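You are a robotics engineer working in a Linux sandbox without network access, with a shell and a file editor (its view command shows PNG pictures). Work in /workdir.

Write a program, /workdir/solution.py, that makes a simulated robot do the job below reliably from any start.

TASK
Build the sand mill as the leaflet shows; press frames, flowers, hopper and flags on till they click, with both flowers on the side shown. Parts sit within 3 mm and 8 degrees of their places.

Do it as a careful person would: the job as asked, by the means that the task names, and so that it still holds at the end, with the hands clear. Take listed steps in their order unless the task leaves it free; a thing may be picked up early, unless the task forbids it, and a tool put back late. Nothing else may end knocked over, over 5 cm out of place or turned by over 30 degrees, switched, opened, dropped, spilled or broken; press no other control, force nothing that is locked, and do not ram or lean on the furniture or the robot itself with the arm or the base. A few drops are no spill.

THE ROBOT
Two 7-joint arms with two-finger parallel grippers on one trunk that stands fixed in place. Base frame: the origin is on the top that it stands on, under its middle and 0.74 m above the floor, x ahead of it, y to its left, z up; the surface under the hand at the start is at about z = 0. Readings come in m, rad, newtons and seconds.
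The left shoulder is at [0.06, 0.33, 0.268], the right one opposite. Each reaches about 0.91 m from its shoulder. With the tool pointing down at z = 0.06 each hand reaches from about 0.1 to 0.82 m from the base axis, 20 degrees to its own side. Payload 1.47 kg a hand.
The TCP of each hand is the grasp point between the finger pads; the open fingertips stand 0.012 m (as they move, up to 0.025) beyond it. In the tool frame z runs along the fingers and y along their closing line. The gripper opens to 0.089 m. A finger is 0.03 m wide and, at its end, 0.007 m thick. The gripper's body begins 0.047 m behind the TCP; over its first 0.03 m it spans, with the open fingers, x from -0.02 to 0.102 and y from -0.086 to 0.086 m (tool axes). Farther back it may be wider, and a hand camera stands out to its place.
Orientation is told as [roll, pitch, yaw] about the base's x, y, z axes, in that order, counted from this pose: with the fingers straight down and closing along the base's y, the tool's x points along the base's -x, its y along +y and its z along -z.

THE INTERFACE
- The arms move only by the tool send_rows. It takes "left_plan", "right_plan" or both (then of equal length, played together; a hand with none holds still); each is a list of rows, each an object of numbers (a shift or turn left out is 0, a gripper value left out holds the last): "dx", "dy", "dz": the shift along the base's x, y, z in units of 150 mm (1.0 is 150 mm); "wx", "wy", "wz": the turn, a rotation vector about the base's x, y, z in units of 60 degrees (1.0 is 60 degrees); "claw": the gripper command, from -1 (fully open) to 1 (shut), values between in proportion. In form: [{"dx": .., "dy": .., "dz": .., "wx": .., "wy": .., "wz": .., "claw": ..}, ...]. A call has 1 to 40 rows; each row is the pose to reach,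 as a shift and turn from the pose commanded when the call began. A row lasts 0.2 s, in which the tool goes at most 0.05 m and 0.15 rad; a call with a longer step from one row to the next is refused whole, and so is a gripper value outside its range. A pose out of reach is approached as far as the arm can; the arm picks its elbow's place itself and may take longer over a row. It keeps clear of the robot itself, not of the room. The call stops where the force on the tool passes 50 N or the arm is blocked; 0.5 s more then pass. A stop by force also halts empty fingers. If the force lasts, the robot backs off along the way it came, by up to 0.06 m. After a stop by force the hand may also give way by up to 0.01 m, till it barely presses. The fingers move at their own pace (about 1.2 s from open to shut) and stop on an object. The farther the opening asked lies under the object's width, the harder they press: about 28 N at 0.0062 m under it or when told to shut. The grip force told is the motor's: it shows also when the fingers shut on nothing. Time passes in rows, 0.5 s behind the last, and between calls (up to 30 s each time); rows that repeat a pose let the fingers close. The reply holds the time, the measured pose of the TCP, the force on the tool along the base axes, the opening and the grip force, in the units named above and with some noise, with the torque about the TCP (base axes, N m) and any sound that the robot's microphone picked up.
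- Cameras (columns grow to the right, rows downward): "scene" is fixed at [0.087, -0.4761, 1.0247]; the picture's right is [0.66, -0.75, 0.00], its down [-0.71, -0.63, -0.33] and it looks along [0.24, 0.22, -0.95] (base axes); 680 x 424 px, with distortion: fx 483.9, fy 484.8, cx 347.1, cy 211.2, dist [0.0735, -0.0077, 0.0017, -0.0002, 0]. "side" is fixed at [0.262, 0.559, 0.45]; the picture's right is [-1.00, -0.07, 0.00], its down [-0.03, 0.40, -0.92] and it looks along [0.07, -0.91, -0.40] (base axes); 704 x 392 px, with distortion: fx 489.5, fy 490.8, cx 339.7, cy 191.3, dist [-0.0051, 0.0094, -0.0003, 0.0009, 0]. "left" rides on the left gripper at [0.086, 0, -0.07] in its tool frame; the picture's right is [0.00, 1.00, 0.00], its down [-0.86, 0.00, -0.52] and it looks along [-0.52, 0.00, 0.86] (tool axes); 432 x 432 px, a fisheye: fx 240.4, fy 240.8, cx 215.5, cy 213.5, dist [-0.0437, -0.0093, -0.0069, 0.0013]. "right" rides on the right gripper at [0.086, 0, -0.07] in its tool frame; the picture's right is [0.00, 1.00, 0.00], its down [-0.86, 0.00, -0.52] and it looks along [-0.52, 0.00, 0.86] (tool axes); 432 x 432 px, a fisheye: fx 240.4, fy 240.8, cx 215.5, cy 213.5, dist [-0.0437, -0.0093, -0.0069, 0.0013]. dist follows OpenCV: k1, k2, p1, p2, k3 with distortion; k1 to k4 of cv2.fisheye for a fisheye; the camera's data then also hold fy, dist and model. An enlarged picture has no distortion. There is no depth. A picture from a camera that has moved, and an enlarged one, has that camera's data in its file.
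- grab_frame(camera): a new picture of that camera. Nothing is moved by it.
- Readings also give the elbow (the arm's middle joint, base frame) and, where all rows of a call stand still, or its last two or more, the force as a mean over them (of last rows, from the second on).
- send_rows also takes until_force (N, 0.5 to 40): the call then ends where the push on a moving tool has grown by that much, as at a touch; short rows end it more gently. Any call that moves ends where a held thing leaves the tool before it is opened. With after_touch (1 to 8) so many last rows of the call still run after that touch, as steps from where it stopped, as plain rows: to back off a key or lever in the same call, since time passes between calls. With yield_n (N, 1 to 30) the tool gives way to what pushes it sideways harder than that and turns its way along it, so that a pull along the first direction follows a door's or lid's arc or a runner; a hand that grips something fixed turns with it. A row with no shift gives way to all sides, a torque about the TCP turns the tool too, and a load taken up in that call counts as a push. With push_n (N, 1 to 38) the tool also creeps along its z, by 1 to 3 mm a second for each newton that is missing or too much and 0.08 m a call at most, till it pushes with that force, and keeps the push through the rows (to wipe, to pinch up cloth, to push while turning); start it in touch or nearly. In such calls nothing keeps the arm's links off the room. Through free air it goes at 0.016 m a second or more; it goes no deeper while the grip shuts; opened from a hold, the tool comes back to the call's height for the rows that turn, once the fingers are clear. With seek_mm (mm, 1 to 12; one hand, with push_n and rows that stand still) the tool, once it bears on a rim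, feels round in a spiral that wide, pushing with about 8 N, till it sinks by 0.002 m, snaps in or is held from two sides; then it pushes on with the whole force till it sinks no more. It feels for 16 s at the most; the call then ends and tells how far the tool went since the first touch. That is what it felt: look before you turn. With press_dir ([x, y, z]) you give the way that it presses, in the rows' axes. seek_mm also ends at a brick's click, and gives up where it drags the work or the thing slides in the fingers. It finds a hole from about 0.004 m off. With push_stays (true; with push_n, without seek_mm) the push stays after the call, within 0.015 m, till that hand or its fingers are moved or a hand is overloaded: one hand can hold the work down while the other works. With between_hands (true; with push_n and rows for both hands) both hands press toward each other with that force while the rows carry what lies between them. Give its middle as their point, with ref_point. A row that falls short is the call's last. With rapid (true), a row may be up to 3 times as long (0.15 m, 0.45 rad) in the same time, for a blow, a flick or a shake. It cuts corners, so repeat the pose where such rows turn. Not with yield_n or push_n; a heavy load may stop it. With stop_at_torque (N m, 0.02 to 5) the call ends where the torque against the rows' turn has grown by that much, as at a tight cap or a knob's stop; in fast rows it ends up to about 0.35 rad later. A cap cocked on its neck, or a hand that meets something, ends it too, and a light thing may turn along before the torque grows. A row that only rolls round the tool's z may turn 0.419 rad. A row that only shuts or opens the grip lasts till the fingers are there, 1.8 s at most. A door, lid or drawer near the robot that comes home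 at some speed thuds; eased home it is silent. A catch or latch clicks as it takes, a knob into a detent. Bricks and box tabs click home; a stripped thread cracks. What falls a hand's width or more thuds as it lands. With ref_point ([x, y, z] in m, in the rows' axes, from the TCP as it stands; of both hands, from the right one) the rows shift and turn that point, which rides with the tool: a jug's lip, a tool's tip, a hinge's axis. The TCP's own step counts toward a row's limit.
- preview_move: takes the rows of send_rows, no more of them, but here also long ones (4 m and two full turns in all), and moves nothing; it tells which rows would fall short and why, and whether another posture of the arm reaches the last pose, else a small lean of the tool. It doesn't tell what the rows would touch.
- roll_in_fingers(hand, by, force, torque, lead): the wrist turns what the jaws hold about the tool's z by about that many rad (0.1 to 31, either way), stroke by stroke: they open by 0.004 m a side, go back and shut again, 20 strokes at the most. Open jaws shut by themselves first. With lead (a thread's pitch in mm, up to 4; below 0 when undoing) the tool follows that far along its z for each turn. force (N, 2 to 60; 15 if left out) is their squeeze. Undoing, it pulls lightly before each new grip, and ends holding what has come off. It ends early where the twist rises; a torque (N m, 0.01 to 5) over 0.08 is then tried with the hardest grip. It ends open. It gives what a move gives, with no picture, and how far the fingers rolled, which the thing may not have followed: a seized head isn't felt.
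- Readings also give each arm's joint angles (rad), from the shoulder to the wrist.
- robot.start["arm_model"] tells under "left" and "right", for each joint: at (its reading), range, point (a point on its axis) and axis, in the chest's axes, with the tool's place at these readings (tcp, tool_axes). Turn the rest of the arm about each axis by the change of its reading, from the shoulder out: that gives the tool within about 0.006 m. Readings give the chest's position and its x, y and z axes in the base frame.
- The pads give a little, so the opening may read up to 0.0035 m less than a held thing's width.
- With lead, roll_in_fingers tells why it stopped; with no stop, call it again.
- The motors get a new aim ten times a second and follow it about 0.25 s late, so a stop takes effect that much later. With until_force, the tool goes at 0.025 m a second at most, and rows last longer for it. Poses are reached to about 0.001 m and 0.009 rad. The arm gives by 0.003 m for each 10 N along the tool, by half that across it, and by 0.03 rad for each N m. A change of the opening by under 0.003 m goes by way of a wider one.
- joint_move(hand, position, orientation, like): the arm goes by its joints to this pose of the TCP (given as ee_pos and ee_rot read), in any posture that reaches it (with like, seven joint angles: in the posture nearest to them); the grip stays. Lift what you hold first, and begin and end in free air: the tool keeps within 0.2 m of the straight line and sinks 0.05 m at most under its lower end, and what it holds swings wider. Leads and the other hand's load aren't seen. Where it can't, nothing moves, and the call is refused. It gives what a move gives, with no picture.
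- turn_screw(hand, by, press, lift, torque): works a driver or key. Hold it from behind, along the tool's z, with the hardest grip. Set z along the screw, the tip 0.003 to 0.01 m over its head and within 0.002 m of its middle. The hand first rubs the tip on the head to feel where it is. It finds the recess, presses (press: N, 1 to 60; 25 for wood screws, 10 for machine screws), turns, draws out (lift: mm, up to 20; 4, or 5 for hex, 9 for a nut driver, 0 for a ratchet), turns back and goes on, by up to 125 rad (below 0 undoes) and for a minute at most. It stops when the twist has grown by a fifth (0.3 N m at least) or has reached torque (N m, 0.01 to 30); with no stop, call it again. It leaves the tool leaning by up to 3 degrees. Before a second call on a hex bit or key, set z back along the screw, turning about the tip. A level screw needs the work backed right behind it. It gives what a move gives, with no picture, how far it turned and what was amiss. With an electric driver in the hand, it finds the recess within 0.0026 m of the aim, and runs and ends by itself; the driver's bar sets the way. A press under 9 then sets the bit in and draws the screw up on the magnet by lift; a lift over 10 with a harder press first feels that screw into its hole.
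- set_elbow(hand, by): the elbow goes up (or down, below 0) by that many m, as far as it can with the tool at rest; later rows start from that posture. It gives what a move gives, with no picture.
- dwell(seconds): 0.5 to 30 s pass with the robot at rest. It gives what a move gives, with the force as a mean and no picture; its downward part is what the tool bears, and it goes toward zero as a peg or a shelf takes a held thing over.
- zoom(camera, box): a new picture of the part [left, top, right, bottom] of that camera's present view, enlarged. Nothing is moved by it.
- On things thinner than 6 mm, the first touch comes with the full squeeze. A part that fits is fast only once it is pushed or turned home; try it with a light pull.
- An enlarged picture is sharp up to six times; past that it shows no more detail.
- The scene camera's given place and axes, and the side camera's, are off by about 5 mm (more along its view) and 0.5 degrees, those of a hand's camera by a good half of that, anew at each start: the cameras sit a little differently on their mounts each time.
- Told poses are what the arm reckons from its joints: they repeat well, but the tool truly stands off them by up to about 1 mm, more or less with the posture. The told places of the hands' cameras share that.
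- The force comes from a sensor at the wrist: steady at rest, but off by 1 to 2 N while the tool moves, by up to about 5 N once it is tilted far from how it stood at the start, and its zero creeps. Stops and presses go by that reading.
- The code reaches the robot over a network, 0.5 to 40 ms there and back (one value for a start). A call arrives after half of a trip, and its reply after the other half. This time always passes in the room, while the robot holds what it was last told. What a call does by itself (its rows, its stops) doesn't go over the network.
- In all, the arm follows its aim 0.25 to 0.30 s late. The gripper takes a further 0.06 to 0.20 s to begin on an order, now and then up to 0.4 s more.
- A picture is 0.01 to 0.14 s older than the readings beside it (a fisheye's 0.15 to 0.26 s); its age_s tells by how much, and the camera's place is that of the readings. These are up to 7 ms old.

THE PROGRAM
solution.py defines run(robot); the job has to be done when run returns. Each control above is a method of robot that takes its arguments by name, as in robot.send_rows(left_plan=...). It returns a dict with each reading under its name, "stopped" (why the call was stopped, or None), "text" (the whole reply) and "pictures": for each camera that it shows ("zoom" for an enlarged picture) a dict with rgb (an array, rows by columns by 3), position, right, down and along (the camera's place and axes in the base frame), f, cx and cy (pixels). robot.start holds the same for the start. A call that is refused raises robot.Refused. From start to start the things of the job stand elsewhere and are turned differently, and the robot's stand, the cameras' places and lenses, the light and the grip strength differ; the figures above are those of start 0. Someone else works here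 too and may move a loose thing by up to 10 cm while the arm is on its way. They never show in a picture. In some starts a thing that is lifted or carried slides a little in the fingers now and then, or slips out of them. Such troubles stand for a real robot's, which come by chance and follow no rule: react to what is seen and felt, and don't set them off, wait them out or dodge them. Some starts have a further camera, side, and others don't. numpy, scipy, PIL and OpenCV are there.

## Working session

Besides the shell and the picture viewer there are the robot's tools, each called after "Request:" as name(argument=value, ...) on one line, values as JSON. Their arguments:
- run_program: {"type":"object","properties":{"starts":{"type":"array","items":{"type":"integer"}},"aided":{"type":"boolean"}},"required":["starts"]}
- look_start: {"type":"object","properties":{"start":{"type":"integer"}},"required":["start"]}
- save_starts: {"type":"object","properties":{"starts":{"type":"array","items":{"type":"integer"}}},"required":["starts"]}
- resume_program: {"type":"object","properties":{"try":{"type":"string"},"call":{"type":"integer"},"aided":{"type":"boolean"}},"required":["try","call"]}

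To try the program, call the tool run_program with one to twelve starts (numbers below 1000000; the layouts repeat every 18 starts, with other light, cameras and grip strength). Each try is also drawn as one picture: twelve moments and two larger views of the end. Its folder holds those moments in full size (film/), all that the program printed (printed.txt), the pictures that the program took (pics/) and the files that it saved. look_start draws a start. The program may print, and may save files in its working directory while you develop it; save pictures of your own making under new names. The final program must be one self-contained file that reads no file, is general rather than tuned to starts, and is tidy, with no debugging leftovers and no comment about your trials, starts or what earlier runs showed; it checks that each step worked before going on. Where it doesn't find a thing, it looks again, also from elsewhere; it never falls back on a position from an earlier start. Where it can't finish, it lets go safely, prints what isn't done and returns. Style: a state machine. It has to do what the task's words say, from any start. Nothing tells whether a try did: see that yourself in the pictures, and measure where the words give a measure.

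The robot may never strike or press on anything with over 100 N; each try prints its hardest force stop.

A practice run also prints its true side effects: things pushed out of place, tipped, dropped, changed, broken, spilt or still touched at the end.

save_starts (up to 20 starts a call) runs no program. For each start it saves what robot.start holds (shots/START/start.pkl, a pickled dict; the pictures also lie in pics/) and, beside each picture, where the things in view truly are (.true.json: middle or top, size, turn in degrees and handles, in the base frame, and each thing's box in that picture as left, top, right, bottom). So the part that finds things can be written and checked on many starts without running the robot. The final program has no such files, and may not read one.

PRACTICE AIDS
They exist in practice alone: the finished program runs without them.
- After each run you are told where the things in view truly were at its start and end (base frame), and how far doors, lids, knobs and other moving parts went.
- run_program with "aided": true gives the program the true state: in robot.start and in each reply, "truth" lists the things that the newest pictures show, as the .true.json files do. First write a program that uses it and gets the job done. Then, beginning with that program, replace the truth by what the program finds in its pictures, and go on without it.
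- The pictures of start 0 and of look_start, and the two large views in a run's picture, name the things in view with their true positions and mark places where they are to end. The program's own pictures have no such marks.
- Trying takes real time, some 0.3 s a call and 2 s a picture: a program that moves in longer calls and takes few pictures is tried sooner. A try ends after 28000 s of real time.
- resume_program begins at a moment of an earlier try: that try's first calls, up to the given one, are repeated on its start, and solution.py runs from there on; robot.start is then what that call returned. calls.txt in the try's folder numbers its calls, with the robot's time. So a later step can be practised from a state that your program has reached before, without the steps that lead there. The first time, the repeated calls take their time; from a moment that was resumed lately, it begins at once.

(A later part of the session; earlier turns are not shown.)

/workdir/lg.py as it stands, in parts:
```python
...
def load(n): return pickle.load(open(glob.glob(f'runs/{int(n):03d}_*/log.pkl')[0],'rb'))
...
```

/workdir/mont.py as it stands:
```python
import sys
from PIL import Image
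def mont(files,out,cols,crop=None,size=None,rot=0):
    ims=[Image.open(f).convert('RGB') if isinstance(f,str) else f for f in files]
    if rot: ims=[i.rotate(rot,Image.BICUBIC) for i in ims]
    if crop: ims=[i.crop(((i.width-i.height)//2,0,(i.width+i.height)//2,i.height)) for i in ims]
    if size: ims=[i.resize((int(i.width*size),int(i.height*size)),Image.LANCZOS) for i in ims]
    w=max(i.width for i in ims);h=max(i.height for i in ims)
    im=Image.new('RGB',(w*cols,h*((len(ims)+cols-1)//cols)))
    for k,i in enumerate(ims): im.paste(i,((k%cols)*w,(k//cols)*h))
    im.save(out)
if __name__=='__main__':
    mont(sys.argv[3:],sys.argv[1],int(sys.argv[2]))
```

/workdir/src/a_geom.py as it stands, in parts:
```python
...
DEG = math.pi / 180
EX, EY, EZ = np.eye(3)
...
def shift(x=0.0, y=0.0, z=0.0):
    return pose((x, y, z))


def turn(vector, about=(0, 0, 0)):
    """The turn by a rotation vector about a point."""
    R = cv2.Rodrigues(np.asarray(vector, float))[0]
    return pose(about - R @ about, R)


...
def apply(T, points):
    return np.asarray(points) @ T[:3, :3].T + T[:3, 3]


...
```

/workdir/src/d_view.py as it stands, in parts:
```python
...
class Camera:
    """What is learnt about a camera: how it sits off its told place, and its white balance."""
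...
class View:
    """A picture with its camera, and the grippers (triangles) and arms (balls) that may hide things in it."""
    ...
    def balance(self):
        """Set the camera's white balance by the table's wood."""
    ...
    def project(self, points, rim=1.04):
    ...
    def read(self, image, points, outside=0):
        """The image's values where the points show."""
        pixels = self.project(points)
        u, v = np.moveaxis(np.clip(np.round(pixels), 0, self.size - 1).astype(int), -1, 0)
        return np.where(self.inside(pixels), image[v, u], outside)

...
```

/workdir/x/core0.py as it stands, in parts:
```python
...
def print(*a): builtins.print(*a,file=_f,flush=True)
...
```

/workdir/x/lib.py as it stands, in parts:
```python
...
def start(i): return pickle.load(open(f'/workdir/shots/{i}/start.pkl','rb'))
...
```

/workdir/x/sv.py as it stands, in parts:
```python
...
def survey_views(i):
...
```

```bash
cd /workdir && cat x/man.py x/e5.py x/p8.py x/armmodel.py x/lib.py x/sv.py x/t9.py x/t12.py x/tr.py o.sh o2.sh
```

```text
I4=np.eye(4)
def at(x,y,z,yaw=0): return pose(np.array([x,y,z])*MM)@turn(EZ*yaw*DEG)
def down(p,yaw,pitch=0): return pose(p)@turn(EZ*yaw*DEG)@TOOL_DOWN@turn(EY*pitch*DEG)
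def up(T,d): return moved(T,[0,0,d*MM])
def go(h,T):
    if norm(gap(h.pose,T)[0])<.003 and norm(gap(h.pose,T)[1])<.02: return
    def ok(q):
        b=h.arm.balls(np.linspace(h.posture,q,20)[3:]);return (b[...,1]-b[...,3]).min()>-.505
    Q=[q for q in h.arm.postures(T) if ok(q)];h.jump(Q[0],T)
def looking(h,target,az,el,dist):
    a=np.array([math.cos(az*DEG)*math.cos(el*DEG),math.sin(az*DEG)*math.cos(el*DEG),-math.sin(el*DEG)]);r=unit(np.cross(EZ,a))
    return pose(np.array(target)-a*dist,np.c_[r,np.cross(a,r),a])@inv(h.mount)
def park(h,B):
    go(h,looking(h,B[:3,3]+[0,0,.08],-90 if h.name=='left' else 105,35 if h.name=='left' else 42,.5))
def calibrate(rig,B):
    V=[]
    for h in rig.hands[::-1]:
        h.glide(up(h.aim,30))
        park(rig.other(h),B)
        for az,d in((180,.24),(90*h.arm.mirror,.34),(-90*h.arm.mirror,.24),(-15*h.arm.mirror,.34)):
            go(h,looking(h,B[:3,3],az,59,d));V.append(rig.close_view(h,apply(B,BASE.skin)))
    b=Body([(BASE,B)],(3,3,.1,.02,.02,2));fit([b],V,cameras=[h.camera for h in rig.hands],reach=4*MM)
    fit([b],V,cameras=[],reach=1*MM)
    for h in rig.hands: log('CAM',h.name,P3(h.camera.error),h.camera.error.tolist())
    for a,c in zip(V,_fit.views): log('  view',D3(a.pose,c.pose))
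    return b.pose
def seats(B):
    W=turn(EY*90*DEG)
    return dict(blue0=(TALL_FRAME,B@at(-30,0,16,90)),blue1=(TALL_FRAME,B@at(30,0,16,90)),big=(BIG_WHEEL,B@at(0,0,55.6)@W),floor=(FLOOR,B@at(0,0,96)),
      teal0=(SHORT_FRAME,B@at(-30,0,108,90)),teal1=(SHORT_FRAME,B@at(30,0,108,90)),small=(SMALL_WHEEL,B@at(0,0,138.8)@W),roof=(ROOF,B@at(0,0,170)))
def pick(rig,h,kind,P,grasp,w,sigma=(3,3,.2,.1,.1,3),others=(),lift=120,hover=150):
    """grasp: function of the part pose -> tool pose"""
    G=grasp(P);go(h,up(G,hover));h.glide(G@shift(z=-.055),width=w)
    b=Body([(kind,P)],sigma);fit([b],[rig.close_view(h,apply(P,kind.skin))],others);P=b.pose;G=grasp(P)
    h.glide(G@shift(z=-.02),G,step=.012);h.grip(0);H=inv(h.pose)@P;log('  H',P3(H))
    if h.width<.002:
        h.glide(up(G,200),width=.088);r=rig.call('grab_frame',camera=h.name);log(r['truth'])
        T=r['truth'];T=T['things'] if isinstance(T,dict) else T
        t=[t for t in T if kind.name in t['name']][0];return pick(rig,h,kind,at(t['centre'][0]/MM,t['centre'][1]/MM,0,t['yaw']),grasp,w,sigma,others,lift,hover)
    h.glide(up(G,25),step=.006);h.glide(up(G,lift));return H
def align(rig,h,kind,H,goal,mill,back,axis=EZ,hover=90,n=1,sig=(1.5,.5,1.5,.4,1.5,.4)):
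    go(h,moved(goal,axis*hover*MM)@inv(H));h.glide(moved(goal,axis*(back+3)*MM)@inv(H))
    for it in range(n):
        P=h.pose@H;pts=np.r_[apply(P,kind.skin),apply(goal,kind.skin)]
        V=[rig.close_view(h,pts,.035),rig.close_view(rig.other(h),pts,.035)]
        if V[1] is None: V=V[:1]
        else: V[1].sigma=(1.5,1.5,1.5,.2,.2,.2)
        a=Body([(kind,P)],sig,frame=h.pose);m=Body(mill,(1.5,1.5,.3,.03,.03,1),frame=pose(goal[:3,3]));rel=inv(m.pose)@goal
        fit([a,m],V,reach=2*MM);H=inv(h.pose)@a.pose;mill[:]=m.pieces;goal=m.pose@rel;log('  H',P3(H),'other view',D3(V[-1].pose,_fit.views[-1].pose))
        h.glide(moved(goal,axis*back*MM)@inv(H),step=.002)
    return H,goal
def depth(h,H,goal): log('  AT',P3(inv(goal)@h.pose@H))
def check(rig,h,kind,goal,mill):
    pts=apply(goal,kind.skin);V=[v for v in [rig.close_view(h,pts,.03),rig.close_view(rig.other(h),pts,.03)] if v];V[-1].sigma=(1.5,1.5,1.5,.2,.2,.2)
    a=Body([(kind,goal)],(2,2,2,3,3,3));m=Body(mill,(1.5,1.5,.3,.03,.03,1),frame=pose(goal[:3,3]));rel=inv(m.pose)@goal
    fit([a,m],V);mill[:]=m.pieces;log('  CHECK',kind.name,P3(inv(m.pose@rel)@a.pose));mill.append((kind,a.pose))
def dump(mill): log('MILL=['+','.join(f'({[k for k,v in globals().items() if v is kind][0]},np.array({T.round(5).tolist()}))' for kind,T in mill)+']')
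def yawof(v): return heading(v)/DEG
def start11(robot):
    resumed(robot);rig=Rig(robot);rig.hands[0].camera.error=np.array([[0.9999998936430782, 0.0001922041152495691, -0.00041925101098779736, -0.0001537180644820482], [-0.00019127584871769739, 0.9999975329653178, 0.0022130243621153777, -0.0008123306078243434], [0.00041967532907064773, -0.0022129439341519778, 0.9999974633726638, -0.0015152861582898493], [0.0, 0.0, 0.0, 1.0]]);rig.hands[1].camera.error=np.array([[0.9999916327931051, 0.003777276731508473, -0.00157051719926153, 0.0012851236871307165], [-0.003780414629541764, 0.999990854474379, -0.0019998582025276355, -0.0011732442549039772], [0.001562948818201575, 0.0020057786754962767, 0.9999967670162225, 0.005392460281052909], [0.0, 0.0, 0.0, 1.0]])@shift(z=-.0015);return rig
def truth(rig,cam='right'):
    T=rig.call('grab_frame',camera=cam)['truth'];return T['things'] if isinstance(T,dict) else T
def tower(rig,B):
    L,R=rig.hands;mill=[(BASE,B)]+list(seats(B).values());pts=np.concatenate([apply(T,k.skin) for k,T in mill])
    V=[rig.close_view(h,pts) for h in rig.hands];m=Body(mill,(3,3,.1,.02,.02,2));fit([m],V,reach=4*MM);return m.pieces
def st(h,T,B,tag=''):
    h.rows([T]*3);t=h.rig.readings['text']
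    log('>',tag,P3(inv(B)@h.pose),np.round(h.force@B[:3,:3],1),np.round(h.rig.other(h).force@B[:3,:3],1),re.findall('heard.*',t))
np.set_printoptions(suppress=True)
def straight(h,G,B,zs,D=[]):
    off=np.zeros(3)
    for z in zs:
        T=moved(up(G,z),off);h.rows([T]*3);D.append((h.name,h.posture,T,h.pose,h.force,h.reading('moment')))
        log('>',z,np.round((h.pose[:3,3]-G[:3,3])@B[:3,:3]/MM,1),np.round(h.force@B[:3,:3],1),re.findall('heard.*',h.rig.readings['text']))
        off[:2]+=0.8*(G[:2,3]-h.pose[:2,3])
    pickle.dump(D,open('D.pkl','wb'))
def loaded(h,G,F,lever=None):
    by,v=h.arm.give(h.posture,np.array(F,float),G[:3,2]*.025 if lever is None else lever);return moved(G,by,v)
def heard(rig): return ','.join(re.findall('heard: (.*)',rig.readings['text']))
def run(robot):
    rig=start11(robot);L,R=rig.hands
    B=at(314.8,-55,-.3,-86.9);mill=[(BASE,B)]+[seats(B)[k] for k in('blue0','blue1','big')]
    def frame(key,y,top):
        kind=seats(B)[key][0]
        H=pick(rig,L,kind,at(395,y,17),lambda P:down(P[:3,3]+[0,0,top*MM],180+yawof(P[:3,0])),.028,sigma=(2,2,.5,.7,.7,1),lift=200)
        H,goal=align(rig,L,kind,H,seats(mill[0][1])[key][1],mill,13,hover=90)
        L.push(-EZ*.017,3,step=.001);depth(L,H,goal)
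        L.push(-EZ*.010,20,step=.001);depth(L,H,goal)
        L.glide(goal@inv(H));L.grip(.028);L.glide(up(L.aim,50));check(rig,L,kind,goal,mill);L.glide(up(L.aim,60))
    def wheel(key,P,r):
        kind=seats(B)[key][0]
        H=pick(rig,L,kind,P@turn(EX*-90*DEG)@shift(z=-.0055),lambda P:down(P[:3,3]+[0,0,tip_reach(2*r)-.6*r],yawof(P[:3,2])+180),2*r+.016,sigma=(3,3,.5,.3,.3,3),lift=220)
        goal=seats(mill[0][1])[key][1];goal=goal@turn(EZ*heading(inv(goal)[:3,:3]@EZ))@turn(-EZ*heading(inv(H)[:3,:3]@-EZ))
        H,goal=align(rig,L,kind,H,goal,mill,r/MM+25,hover=130,sig=(1,1,1.5,.01,1,1))
        L.push(-EZ*(r+.028),2,step=.002);depth(L,H,goal)
        L.grip(2*r+.016);L.glide(up(L.aim,80));check(rig,L,kind,goal,mill);L.glide(up(L.aim,60))
    def plate(key,P,dyaw,R,L):
        kind=seats(B)[key][0];park(L,B)
        H=pick(rig,R,kind,P,lambda P:down(P[:3,3]+[0,0,tip_reach(.058)+.002],yawof(P[:3,0])+dyaw),.076,lift=240)
        H,goal=align(rig,R,kind,H,seats(mill[0][1])[key][1],mill,11,hover=70,sig=(1.5,.5,.7,.3,.7,.3))
        R.push(-EZ*.015,3,step=.001);depth(R,H,goal)
        R.push(-EZ*.006,10,step=.001);depth(R,H,goal)
        R.glide(goal@inv(H));R.grip(.076);R.glide(up(R.aim,60));check(rig,R,kind,goal,mill);R.grip(.088);park(R,B)
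    plate('floor',at(184,-161,0,-100),180,L,R);dump(mill)
    frame('teal0',190,55);frame('teal1',90,55);wheel('small',at(215,213,23.5,-160),.024);plate('roof',at(357,-218,0,-6),180,R,L);dump(mill)
def prefix(robot):
    rig=start11(robot);L,R=rig.hands
    mill=tower(rig,at(316.5,-58,0,-87.2));B=mill[0][1]
    # re-press through the roof
    G=down(apply(B,[0,0,.182+tip_reach(.035)]),93);R0=R.aim
    P=at(310,-366,23,-105)
    go(R,looking(R,P[:3,3],60,65,.25));v=rig.close_view(R,apply(P,FLOWER.skin))
    bs=[Body([(FLOWER,P@turn(EZ*a*DEG))],(2,2,1,.2,.2,5)) for a in(0,30)]
    for b in bs: fit([b],[v])
    P=max(bs,key=lambda b:b.score).pose
    P=min((P@turn(EZ*60*k*DEG) for k in range(6)),key=lambda T:abs(wrap(heading(T[:3,0])-80*DEG)))
    g=shift(z=.0115)@turn(EZ*math.pi)@TOOL_DOWN@turn(EY*-20*DEG)@shift(z=.008-tip_reach(.037))
    G=P@g;log(P3(G),G[:3,:3].round(2))
    go(R,G@shift(z=-.06));R.glide(G@shift(z=-.03),width=.055);R.glide(G,step=.008);R.grip(0);H=inv(R.pose)@P
    R.glide(up(G,20),step=.005);R.glide(up(G,120))
    goal=B@at(41,0,55.6)@turn(EY*90*DEG)@turn(EZ*math.pi);log(P3(goal@inv(H)),(goal@inv(H))[:3,:3].round(2))
    go(L,looking(L,goal[:3,3],-30,30,.3))
    H,goal=align(rig,R,FLOWER,H,goal,mill,10,axis=B[:3,0],hover=50,n=1,sig=(1.5,.5,1.5,.5,3,.5))
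    return rig,L,R,mill,H,goal
def resumed(robot):
    if 'left' in robot.start['pictures'] and 'right' in robot.start['pictures']: return False
    st=dict(robot.start);st.update(robot.dwell(seconds=0.5));st['pictures']={h:robot.grab_frame(camera=h)['pictures'][h] for h in('left','right')}
    robot.start=st;_N[0]+=3
    return True
import glob,pickle,json,sys,time
exec(''.join(open(f).read() for f in sorted(glob.glob('/workdir/src/*.py'))))
np.set_printoptions(suppress=True,precision=3,linewidth=170)
def start(i): return pickle.load(open(f'/workdir/shots/{i}/start.pkl','rb'))
def arms(i):
    s=start(i);c=pose(s["chest position"], np.array(s["chest axes"]).T);return {h:Arm(s['arm_model'][h],c) for h in('left','right')}
def P3(T): return '(%s | %s)'%(' '.join('%.1f'%v for v in T[:3,3]/MM),' '.join('%.1f'%v for v in Rotation.from_matrix(T[:3,:3]).as_euler('xyz',degrees=True)))
def D3(A,B):
    d=gap(A,B);return '[%s | %s]'%(' '.join('%.2f'%v for v in d[0]/MM),' '.join('%.2f'%v for v in d[1]/DEG))
import warnings;warnings.filterwarnings('ignore',message='Gimbal')
exec(open('/workdir/x/lib.py').read())
exec(open('/workdir/x/tr.py').read().split('if __name__')[0])
SV={int(d.split('start')[1]):d for d in sorted(glob.glob('/workdir/runs/02[78]_*'))}
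def survey_views(i):
    s,D=pickle.load(open(SV[i]+'/D.pkl','rb'))
    class Rb: start=s
    rig=Rig(Rb);V=[]
    for cam,p,st in D:
        if cam=='scene': rig.ov=View(p,Camera());rig.ov.balance();continue
        h=rig.hands[cam=='right']
        for g,(q,T,w) in zip(rig.hands,st):
            rig.readings[g.name+'_joint angles']=q;rig.readings[g.name+'_ee_pos']=T[:3,3];rig.readings[g.name+'_ee_rot']=Rotation.from_matrix((T@TOOL_DOWN)[:3,:3]).as_euler('xyz')
        v=rig.view(p,h.camera);v.balance();V.append(v)
    return rig,V
def terr(i,p):
    ts=[t for t in truth(i%18) if all(w in t['name'] for w in p.kind.name.split())]
    if not ts: return 'no truth'
    t=min(ts,key=lambda t:norm(p.middle-t['centre']));return '%s yaw %d/%d tilt %d/%d'%(((p.middle-t['centre'])*1000).round(1),heading(p.pose[:3,0])/DEG,t['yaw'],math.acos(np.clip(p.pose[2,2],-1,1))/DEG,t['tilt'])
def draw(V,parts,name='m0.png'):
    ims=[]
    cover=triangles_of([p.piece for p in parts])
    for v in V:
        im=cv2.resize(v.rgb,None,fx=1.5,fy=1.5,interpolation=cv2.INTER_CUBIC)
        for p in parts:
            for u in v.project(Matches(v,Body([p.piece],0),cover,.001).points): cv2.circle(im,tuple(np.round((u*1.5+.25)*16).astype(int).tolist()),4,(255,0,255) if p.kind.colour not in('pink','purple') else (0,255,0),-1,cv2.LINE_AA,4)
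        ims.append(im[:540])
    cv2.imwrite(name,np.concatenate([np.concatenate(ims[k:k+len(ims)//2],1) for k in (0,len(ims)//2)])[...,::-1])
exec(open('/workdir/x/sv.py').read())
for i in map(int,sys.argv[1:]):
    rig,V=survey_views(i);t=time.time();W=World(V);reg=W.region([h.arm.shoulder for h in rig.hands]);b=Finder(V,reg).find(BASE);bb=body_of(b);fit([bb],V,reach=8*MM,cameras=[h.camera for h in rig.hands]);b.pose=bb.pose;F=Finder(V,reg);F.note(b);msg={}
    for k in KIT[1:]:
        for n in range(k.count):
            DEBUG.clear();p=F.find(k);msg[p]=list(DEBUG)
            if not p: print('  MISSING',i,k.name,DEBUG)
    e0=[P3(h.camera.error) for h in rig.hands];DEBUG.append([0]*30)
    E=[]
    for p,s in zip(F.found,DEBUG[-1]):
        ts=[x for x in truth(i%18) if all(w in x['name'] for w in p.kind.name.split())]
        if ts:
            x=min(ts,key=lambda t:norm(p.middle-t['centre']));E.append((p.middle-x['centre'])*1000)
            if norm(E[-1])>7 or abs(math.acos(np.clip(p.pose[2,2],-1,1))/DEG-x['tilt'])>35: print('  ',i,p.kind.name,s,terr(i,p),round(heading(p.pose[:3,2])/DEG),msg.get(p))
    print(i,round(time.time()-t),'median err',np.median(E,0).round(1),np.median(np.abs(E),0).round(1),flush=True)
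    low,high=table_corners(V);C=F.clutter(rig.ov,(0.16,low[1]+.03),high-.03)
    pickle.dump(([(p.kind.name,p.pose) for p in F.found],C,low,high),open(f'x/w{i%18}.pkl','wb'))
exec(open('/workdir/x/lib.py').read())
K={k.name:k for k in KIT};ims=[]
for f in sorted(glob.glob('x/w*.pkl')):
    parts,C,low,high=pickle.load(open(f,'rb'));im=np.zeros((250,440),np.uint8)
    for P in [C]+[apply(T,K[n].skin) for n,T in parts]:
        P=P[np.argsort(P[:,2])];u=((.8-P[:,0])/.004).astype(int).clip(0,248);v=((.8-P[:,1])/.004).astype(int).clip(0,438)
        for a in(0,1):
            for b in(0,1): im[u+a,v+b]=30+P[:,2]*700
    im=cv2.applyColorMap(im,cv2.COLORMAP_TURBO);cv2.rectangle(im,(int((.8-low[1])/.004),int((.8-low[0])/.004)),(int((.8-high[1])/.004),int((.8-high[0])/.004)),(255,255,255));cv2.putText(im,f,(5,240),0,.5,(255,255,255));ims.append(im)
cv2.imwrite('m0.png',np.concatenate([np.concatenate(ims[k:k+4],1) for k in(0,4,8)]))
import json,glob
def truth(i):
    out={}
    for f in glob.glob(f'/workdir/shots/{i}/pics/*.true.json'):
        T=json.load(open(f));T=T['things'] if isinstance(T,dict) else T
        for t in T: out[(t['name'],tuple(t.get('centre',t.get('top',[0]))))]=t
    return list(out.values())
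if __name__=='__main__':
  short={'green mill base':'B','orange mill wheel':'ow','yellow mill wheel':'yw','purple mill roof':'roof','white mill floor':'fl','white sieve':'sv','yellow flag':'flag','pink flower':'flw','red toy spade':'sp'}
  for i in range(18):
    print(i,' '.join('%s(%d,%d|%d)'%(short[t['name']],t['centre'][0]*1000,t['centre'][1]*1000,t['yaw']) for t in sorted(truth(i),key=lambda t:t['name']) if t['name'] in short))
  print(sorted({t['name'] for i in range(18) for t in truth(i)}))
d=$(ls -d runs/${1:-}* | tail -1); cut -c1-400 $d/out.txt
sh o.sh $1 | grep -E "${2:-until|push_n|fit|AT|CHECK|  H|heard|stopp|REFUS|^>}" | sed 's/stopped in row.*/STOP/; s/cpu [0-9.]* send_rows//; s/ q\[[^]]*\]//' | cut -c1-180
```

View /workdir/start0/pics/000_scene.png

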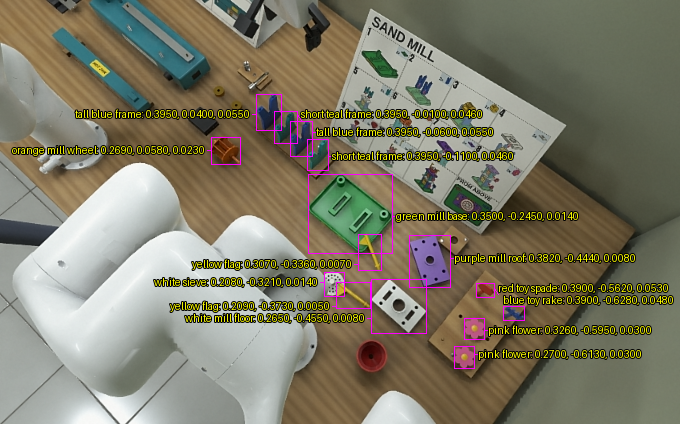

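View /workdir/a.png

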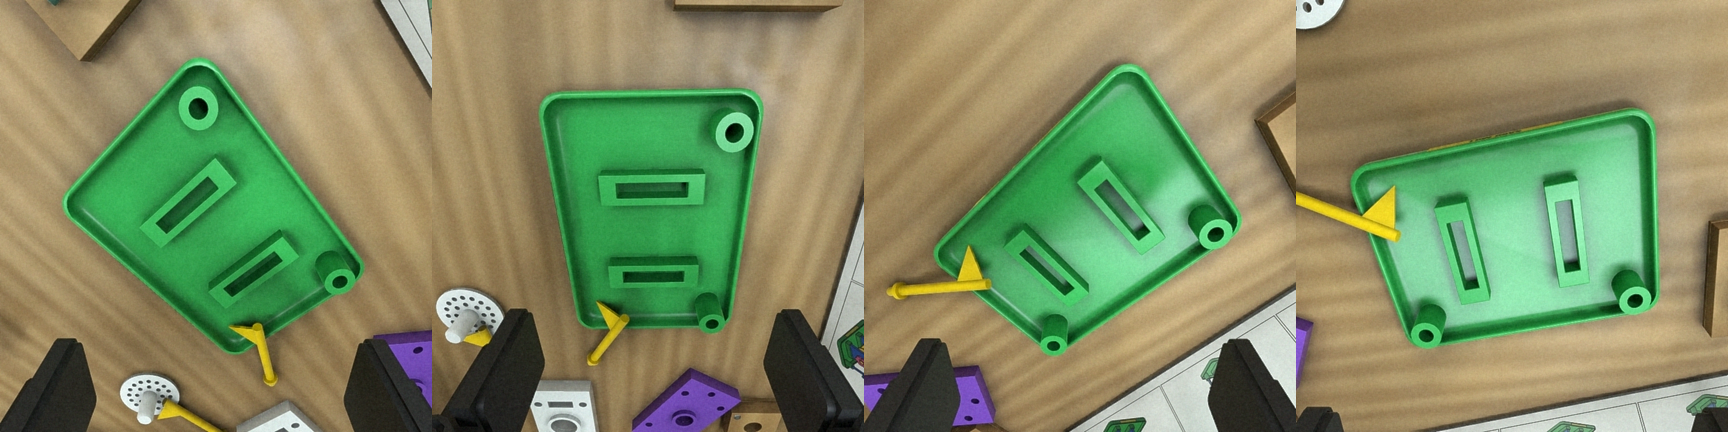

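```bash
cd /workdir && python3 x/tr.py
```

```text
0 B(350,-245|-89) ow(269,58|180) flw(326,-595|-84) flw(270,-613|-90) roof(382,-444|57) sp(390,-562|-90) fl(265,-455|-90) sv(208,-321|-178) flag(209,-373|18) flag(307,-336|-8) yw(153,-165|173)
1 B(303,-41|179) ow(260,306|-160) flw(341,-340|-70) flw(273,-369|-101) roof(367,-206|-84) sp(390,-312|-90) fl(267,-201|-83) sv(431,52|-86) flag(214,-200|-35) flag(179,-65|-32) yw(189,115|164)
2 B(257,12|3) ow(195,294|180) flw(220,-312|-90) flw(290,-362|-78) roof(308,-175|-117) sp(340,-312|-90) fl(108,-70|-113) sv(401,-39|-159) flag(157,-413|-8) flag(487,-331|18) yw(215,161|160)
3 B(271,-31|-91) ow(268,274|-174) flw(283,-338|-113) flw(220,-378|-90) roof(316,-231|-2) sp(340,-312|-90) fl(121,-71|-16) sv(144,262|-162) flag(250,-216|-20) flag(314,-150|-98) yw(114,97|-177)
4 B(248,-269|-93) ow(139,-59|-152) flw(295,-567|-97) flw(270,-628|-90) roof(374,-465|-94) sp(390,-562|-90) fl(206,-432|-53) sv(456,-233|-13) flag(479,-553|-63) flag(185,-578|156) yw(261,-121|170)
5 B(244,-53|-96) ow(207,263|179) flw(329,-316|-91) flw(270,-378|-90) roof(349,-215|68) sp(390,-312|-90) fl(422,-47|60) sv(408,75|53) flag(162,-279|-40) flag(465,-133|37) yw(245,138|-176)
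6 B(263,-118|-180) ow(214,150|-155) flw(286,-423|-91) flw(269,-478|-88) roof(355,-303|-91) sp(390,-412|-90) fl(188,-308|-146) sv(425,-94|-1) flag(208,-501|6) flag(508,-533|-76) yw(183,15|-143)
7 B(261,-46|164) ow(247,295|-174) flw(241,-318|-96) flw(234,-378|-88) roof(282,-207|-88) sp(340,-312|-90) fl(98,-198|172) sv(475,337|-63) flag(355,-194|-39) flag(407,-433|-137) yw(198,133|-153)
8 B(360,-91|-142) ow(251,262|157) flw(285,-368|-85) flw(270,-428|-90) roof(149,-26|5) sp(390,-362|-90) fl(297,-266|-93) sv(503,184|-96) flag(159,-237|-164) flag(232,-383|-37) yw(282,66|-175)
9 B(349,-57|-96) ow(174,197|-168) flw(288,-372|-91) flw(270,-428|-90) roof(325,-236|12) sp(390,-362|-90) fl(78,-189|-90) sv(212,-10|157) flag(240,-385|176) flag(446,-272|160) yw(268,91|-174)
10 B(168,18|-3) ow(175,320|175) flw(195,-319|-92) flw(170,-378|-90) roof(316,-105|117) sp(290,-312|-90) fl(95,-129|95) sv(306,6|-138) flag(355,-452|-85) flag(90,-201|-135) yw(197,138|179)
11 B(315,-55|-87) ow(215,213|-160) flw(310,-366|-105) flw(270,-428|-90) roof(357,-218|-6) sp(390,-362|-90) fl(184,-161|-100) sv(436,-135|-66) flag(488,-81|-30) flag(300,-254|38) yw(291,95|-175)
12 B(390,-103|-113) ow(218,219|-164) flw(308,-367|-98) flw(270,-428|-90) roof(199,-130|162) sp(390,-362|-90) fl(209,-255|-131) sv(195,1|-4) flag(198,-461|92) flag(229,-194|84) yw(274,106|-168)
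13 B(320,-357|-94) ow(187,-140|-170) flw(340,-664|-93) flw(270,-728|-90) roof(291,-567|-83) sp(390,-662|-90) fl(148,-475|156) sv(168,-380|22) flag(205,-652|100) flag(153,-719|101) yw(159,-251|176)
14 B(225,-44|-56) ow(244,307|171) flw(270,-317|-81) flw(220,-378|-90) roof(487,-303|70) sp(340,-312|-90) fl(-2,-116|21) sv(420,30|63) flag(515,-321|-105) flag(415,-208|-157) yw(155,144|-152)
15 B(263,-97|-18) ow(146,174|-165) flw(283,-369|-88) flw(270,-428|-90) roof(518,-417|-98) sp(390,-362|-90) fl(301,-250|-78) sv(454,-129|63) flag(284,-241|-30) flag(193,-367|-130) yw(217,52|174)
16 B(306,-65|-70) ow(213,244|-150) flw(270,-362|-90) flw(324,-413|-85) roof(356,-246|-83) sp(390,-362|-90) fl(179,-265|-18) sv(458,-42|-76) flag(276,-218|169) flag(363,-305|113) yw(224,114|-172)
17 B(292,-51|-88) ow(169,230|-175) flw(220,-362|-90) flw(287,-417|-64) roof(319,-253|-92) sp(340,-362|-90) fl(167,-230|-84) sv(126,-62|-16) flag(412,-125|-164) flag(259,-198|-53) yw(155,107|160)
['blue toy rake', 'green mill base', 'orange mill wheel', 'pink flower', 'purple mill roof', 'red toy spade', 'short teal frame', 'tall blue frame', 'white mill floor', 'white sieve', 'yellow flag', 'yellow mill wheel']
```

```bash
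cd /workdir && ls runs | head -50; ls runs/002*/pics | head -20; cat > x/t13.py <<'E'
exec(open('/workdir/x/lib.py').read())
ims=[]
for i in range(18):
    s=start(i);v=View(s['pictures']['scene'],Camera());v.balance()
    # find leaflet: white blob on x in .42..0.7
    ys=np.arange(.4,-.7,-.002);zs=np.arange(.3,-.02,-.002)
    P=np.array([[(.5+.35*z,y,z) for y in ys] for z in zs])
    px=v.project(P).astype(np.float32);im=cv2.remap(v.rgb,px,None,cv2.INTER_CUBIC);cv2.putText(im,str(i),(5,15),0,.5,(255,0,0));ims.append(im)
cv2.imwrite('m0.png',np.concatenate([np.concatenate(ims[k:k+3],1) for k in range(0,18,3)])[...,::-1])
E
python3 x/t13.py
```

```text
002_start0
003_start0
004_start0
005_start0
006_start0
007_start11
008_start11
009_start11
010_start13
011_start11
012_start11
013_start11
014_start11
015_start11
016_start11
017_start11
018_start11
019_start11
020_start11
021_start11
022_start11
023_start11
024_start11
025_start11
026_start11
027_start0
027_start10
027_start5
028_start19
028_start20
028_start21
028_start25
028_start26
028_start30
028_start31
028_start32
028_start33
000_left.json
000_left.png
000_right.json
000_right.png
000_scene.json
000_scene.png
000_side.json
000_side.png
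001_zoom.json
001_zoom.png
002_zoom.json
002_zoom.png
```

View /workdir/m0.png

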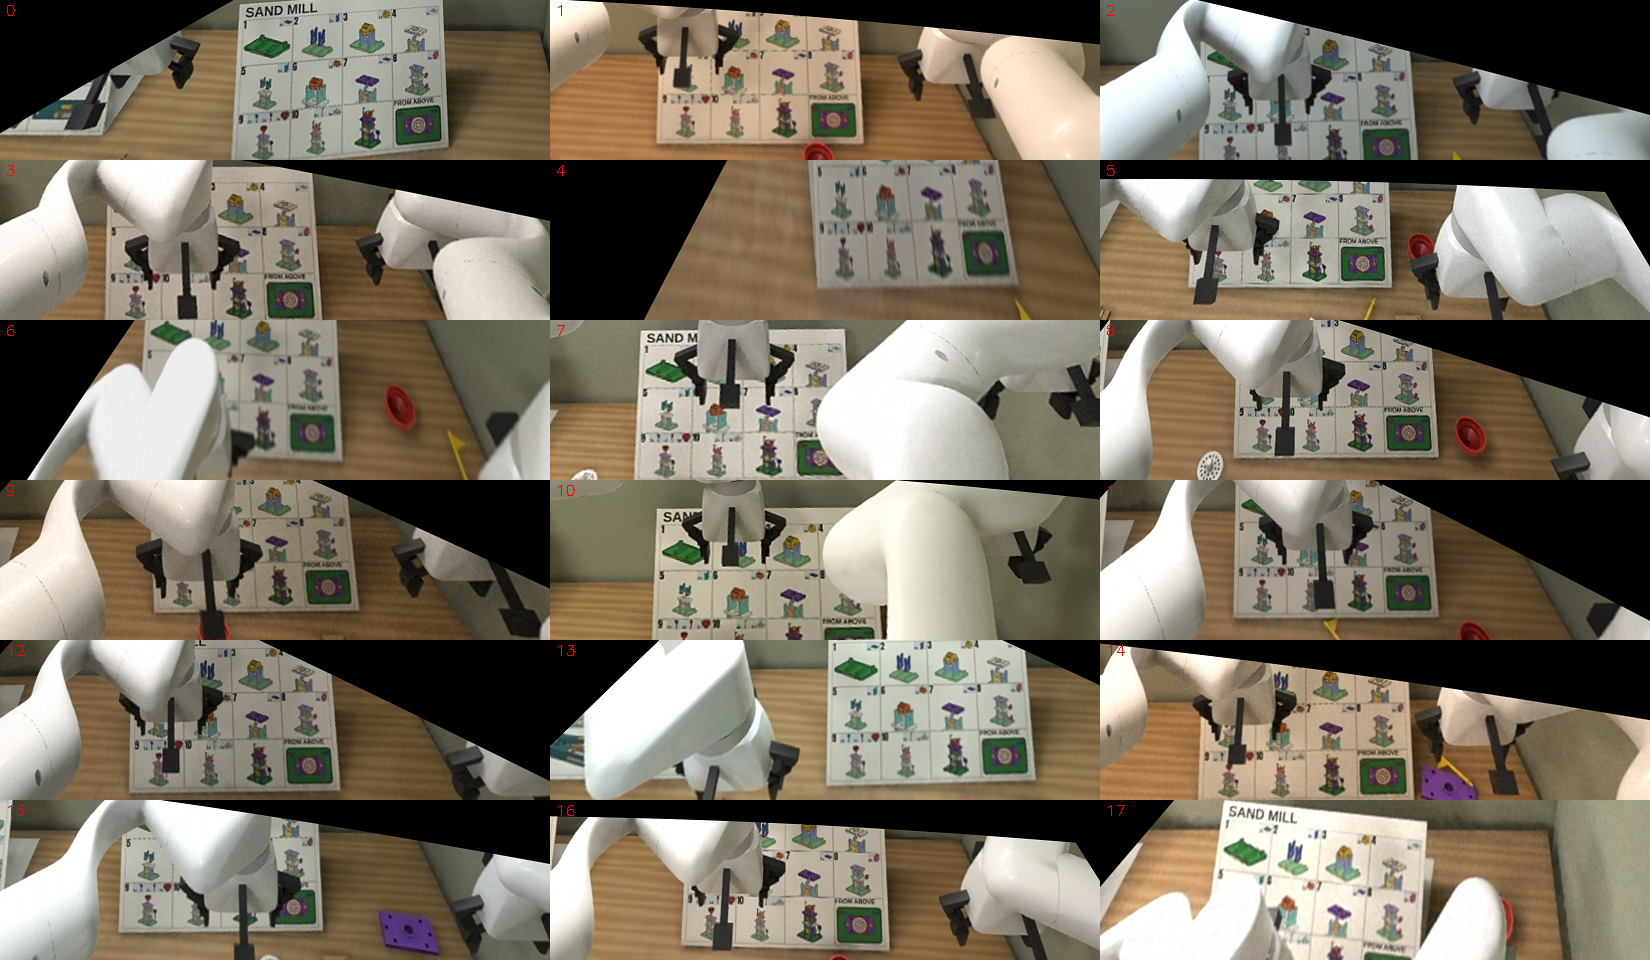

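```bash
cd /workdir && ls runs/002*/ runs/003*/ runs/003*/pics | head -70; python3 mont.py m0.png 2 runs/002*/pics/00[12]_zoom.png
```

```text
runs/002_start0/:
calls.txt
film
film.png
pics
printed.txt
solution.py

runs/003_start0/:
calls.txt
film
film.png
pics
printed.txt
solution.py

runs/003_start0/pics:
000_left.json
000_left.png
000_right.json
000_right.png
000_scene.json
000_scene.png
000_side.json
000_side.png
001_zoom.json
001_zoom.png
002_zoom.json
002_zoom.png
003_zoom.json
003_zoom.png
004_zoom.json
004_zoom.png
005_zoom.json
005_zoom.png
006_zoom.json
006_zoom.png
007_zoom.json
007_zoom.png
008_zoom.json
008_zoom.png
009_zoom.json
009_zoom.png
010_zoom.json
010_zoom.png
011_zoom.json
011_zoom.png
012_zoom.json
012_zoom.png
013_zoom.json
013_zoom.png
014_zoom.json
014_zoom.png
015_zoom.json
015_zoom.png
016_zoom.json
016_zoom.png
017_zoom.json
017_zoom.png
018_zoom.json
018_zoom.png
019_zoom.json
019_zoom.png
020_zoom.json
020_zoom.png
021_zoom.json
021_zoom.png
022_zoom.json
022_zoom.png
023_zoom.json
```

View /workdir/m0.png

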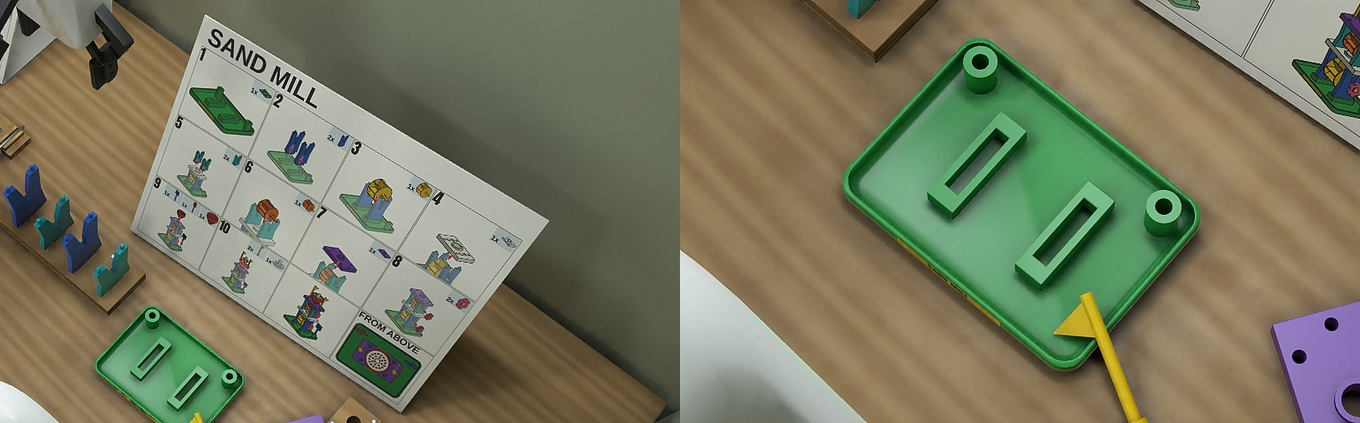

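```bash
cd /workdir
cat > x/t14.py <<'E'
exec(open('/workdir/x/sv.py').read())
from scipy.optimize import least_squares
d=glob.glob('runs/002*')[0];p=json.load(open(d+'/pics/001_zoom.json'));p['rgb']=cv2.imread(d+'/pics/001_zoom.png')[...,::-1].copy();v=View(p,Camera())
U=np.array([(207,15),(548,221),(402,412),(131,231)])
def C(a):
    x,y,yaw,lean,W,L=a;return apply(shift(x,y)@turn(EZ*yaw)@turn(EY*lean),[(0,W/2,L),(0,-W/2,L),(0,-W/2,0),(0,W/2,0)])
r=least_squares(lambda a:(v.project(C(a))-U).ravel(),[.5,-.3,0,.3,.37,.3]);print(r.x,r.x[2:4]/DEG,r.fun)
rig,V=survey_views(25)
cv2.imwrite('m0.png',np.concatenate([np.concatenate([v.rgb for v in V[k:k+4]],1) for k in (0,4)])[...,::-1])
E
python3 x/t14.py
```

```text
[ 0.489 -0.288  0.081  0.522  0.42   0.302] [ 4.653 29.886] [-0.341  0.861  1.104 -0.227 -1.109 -0.212  0.133 -0.52 ]
```

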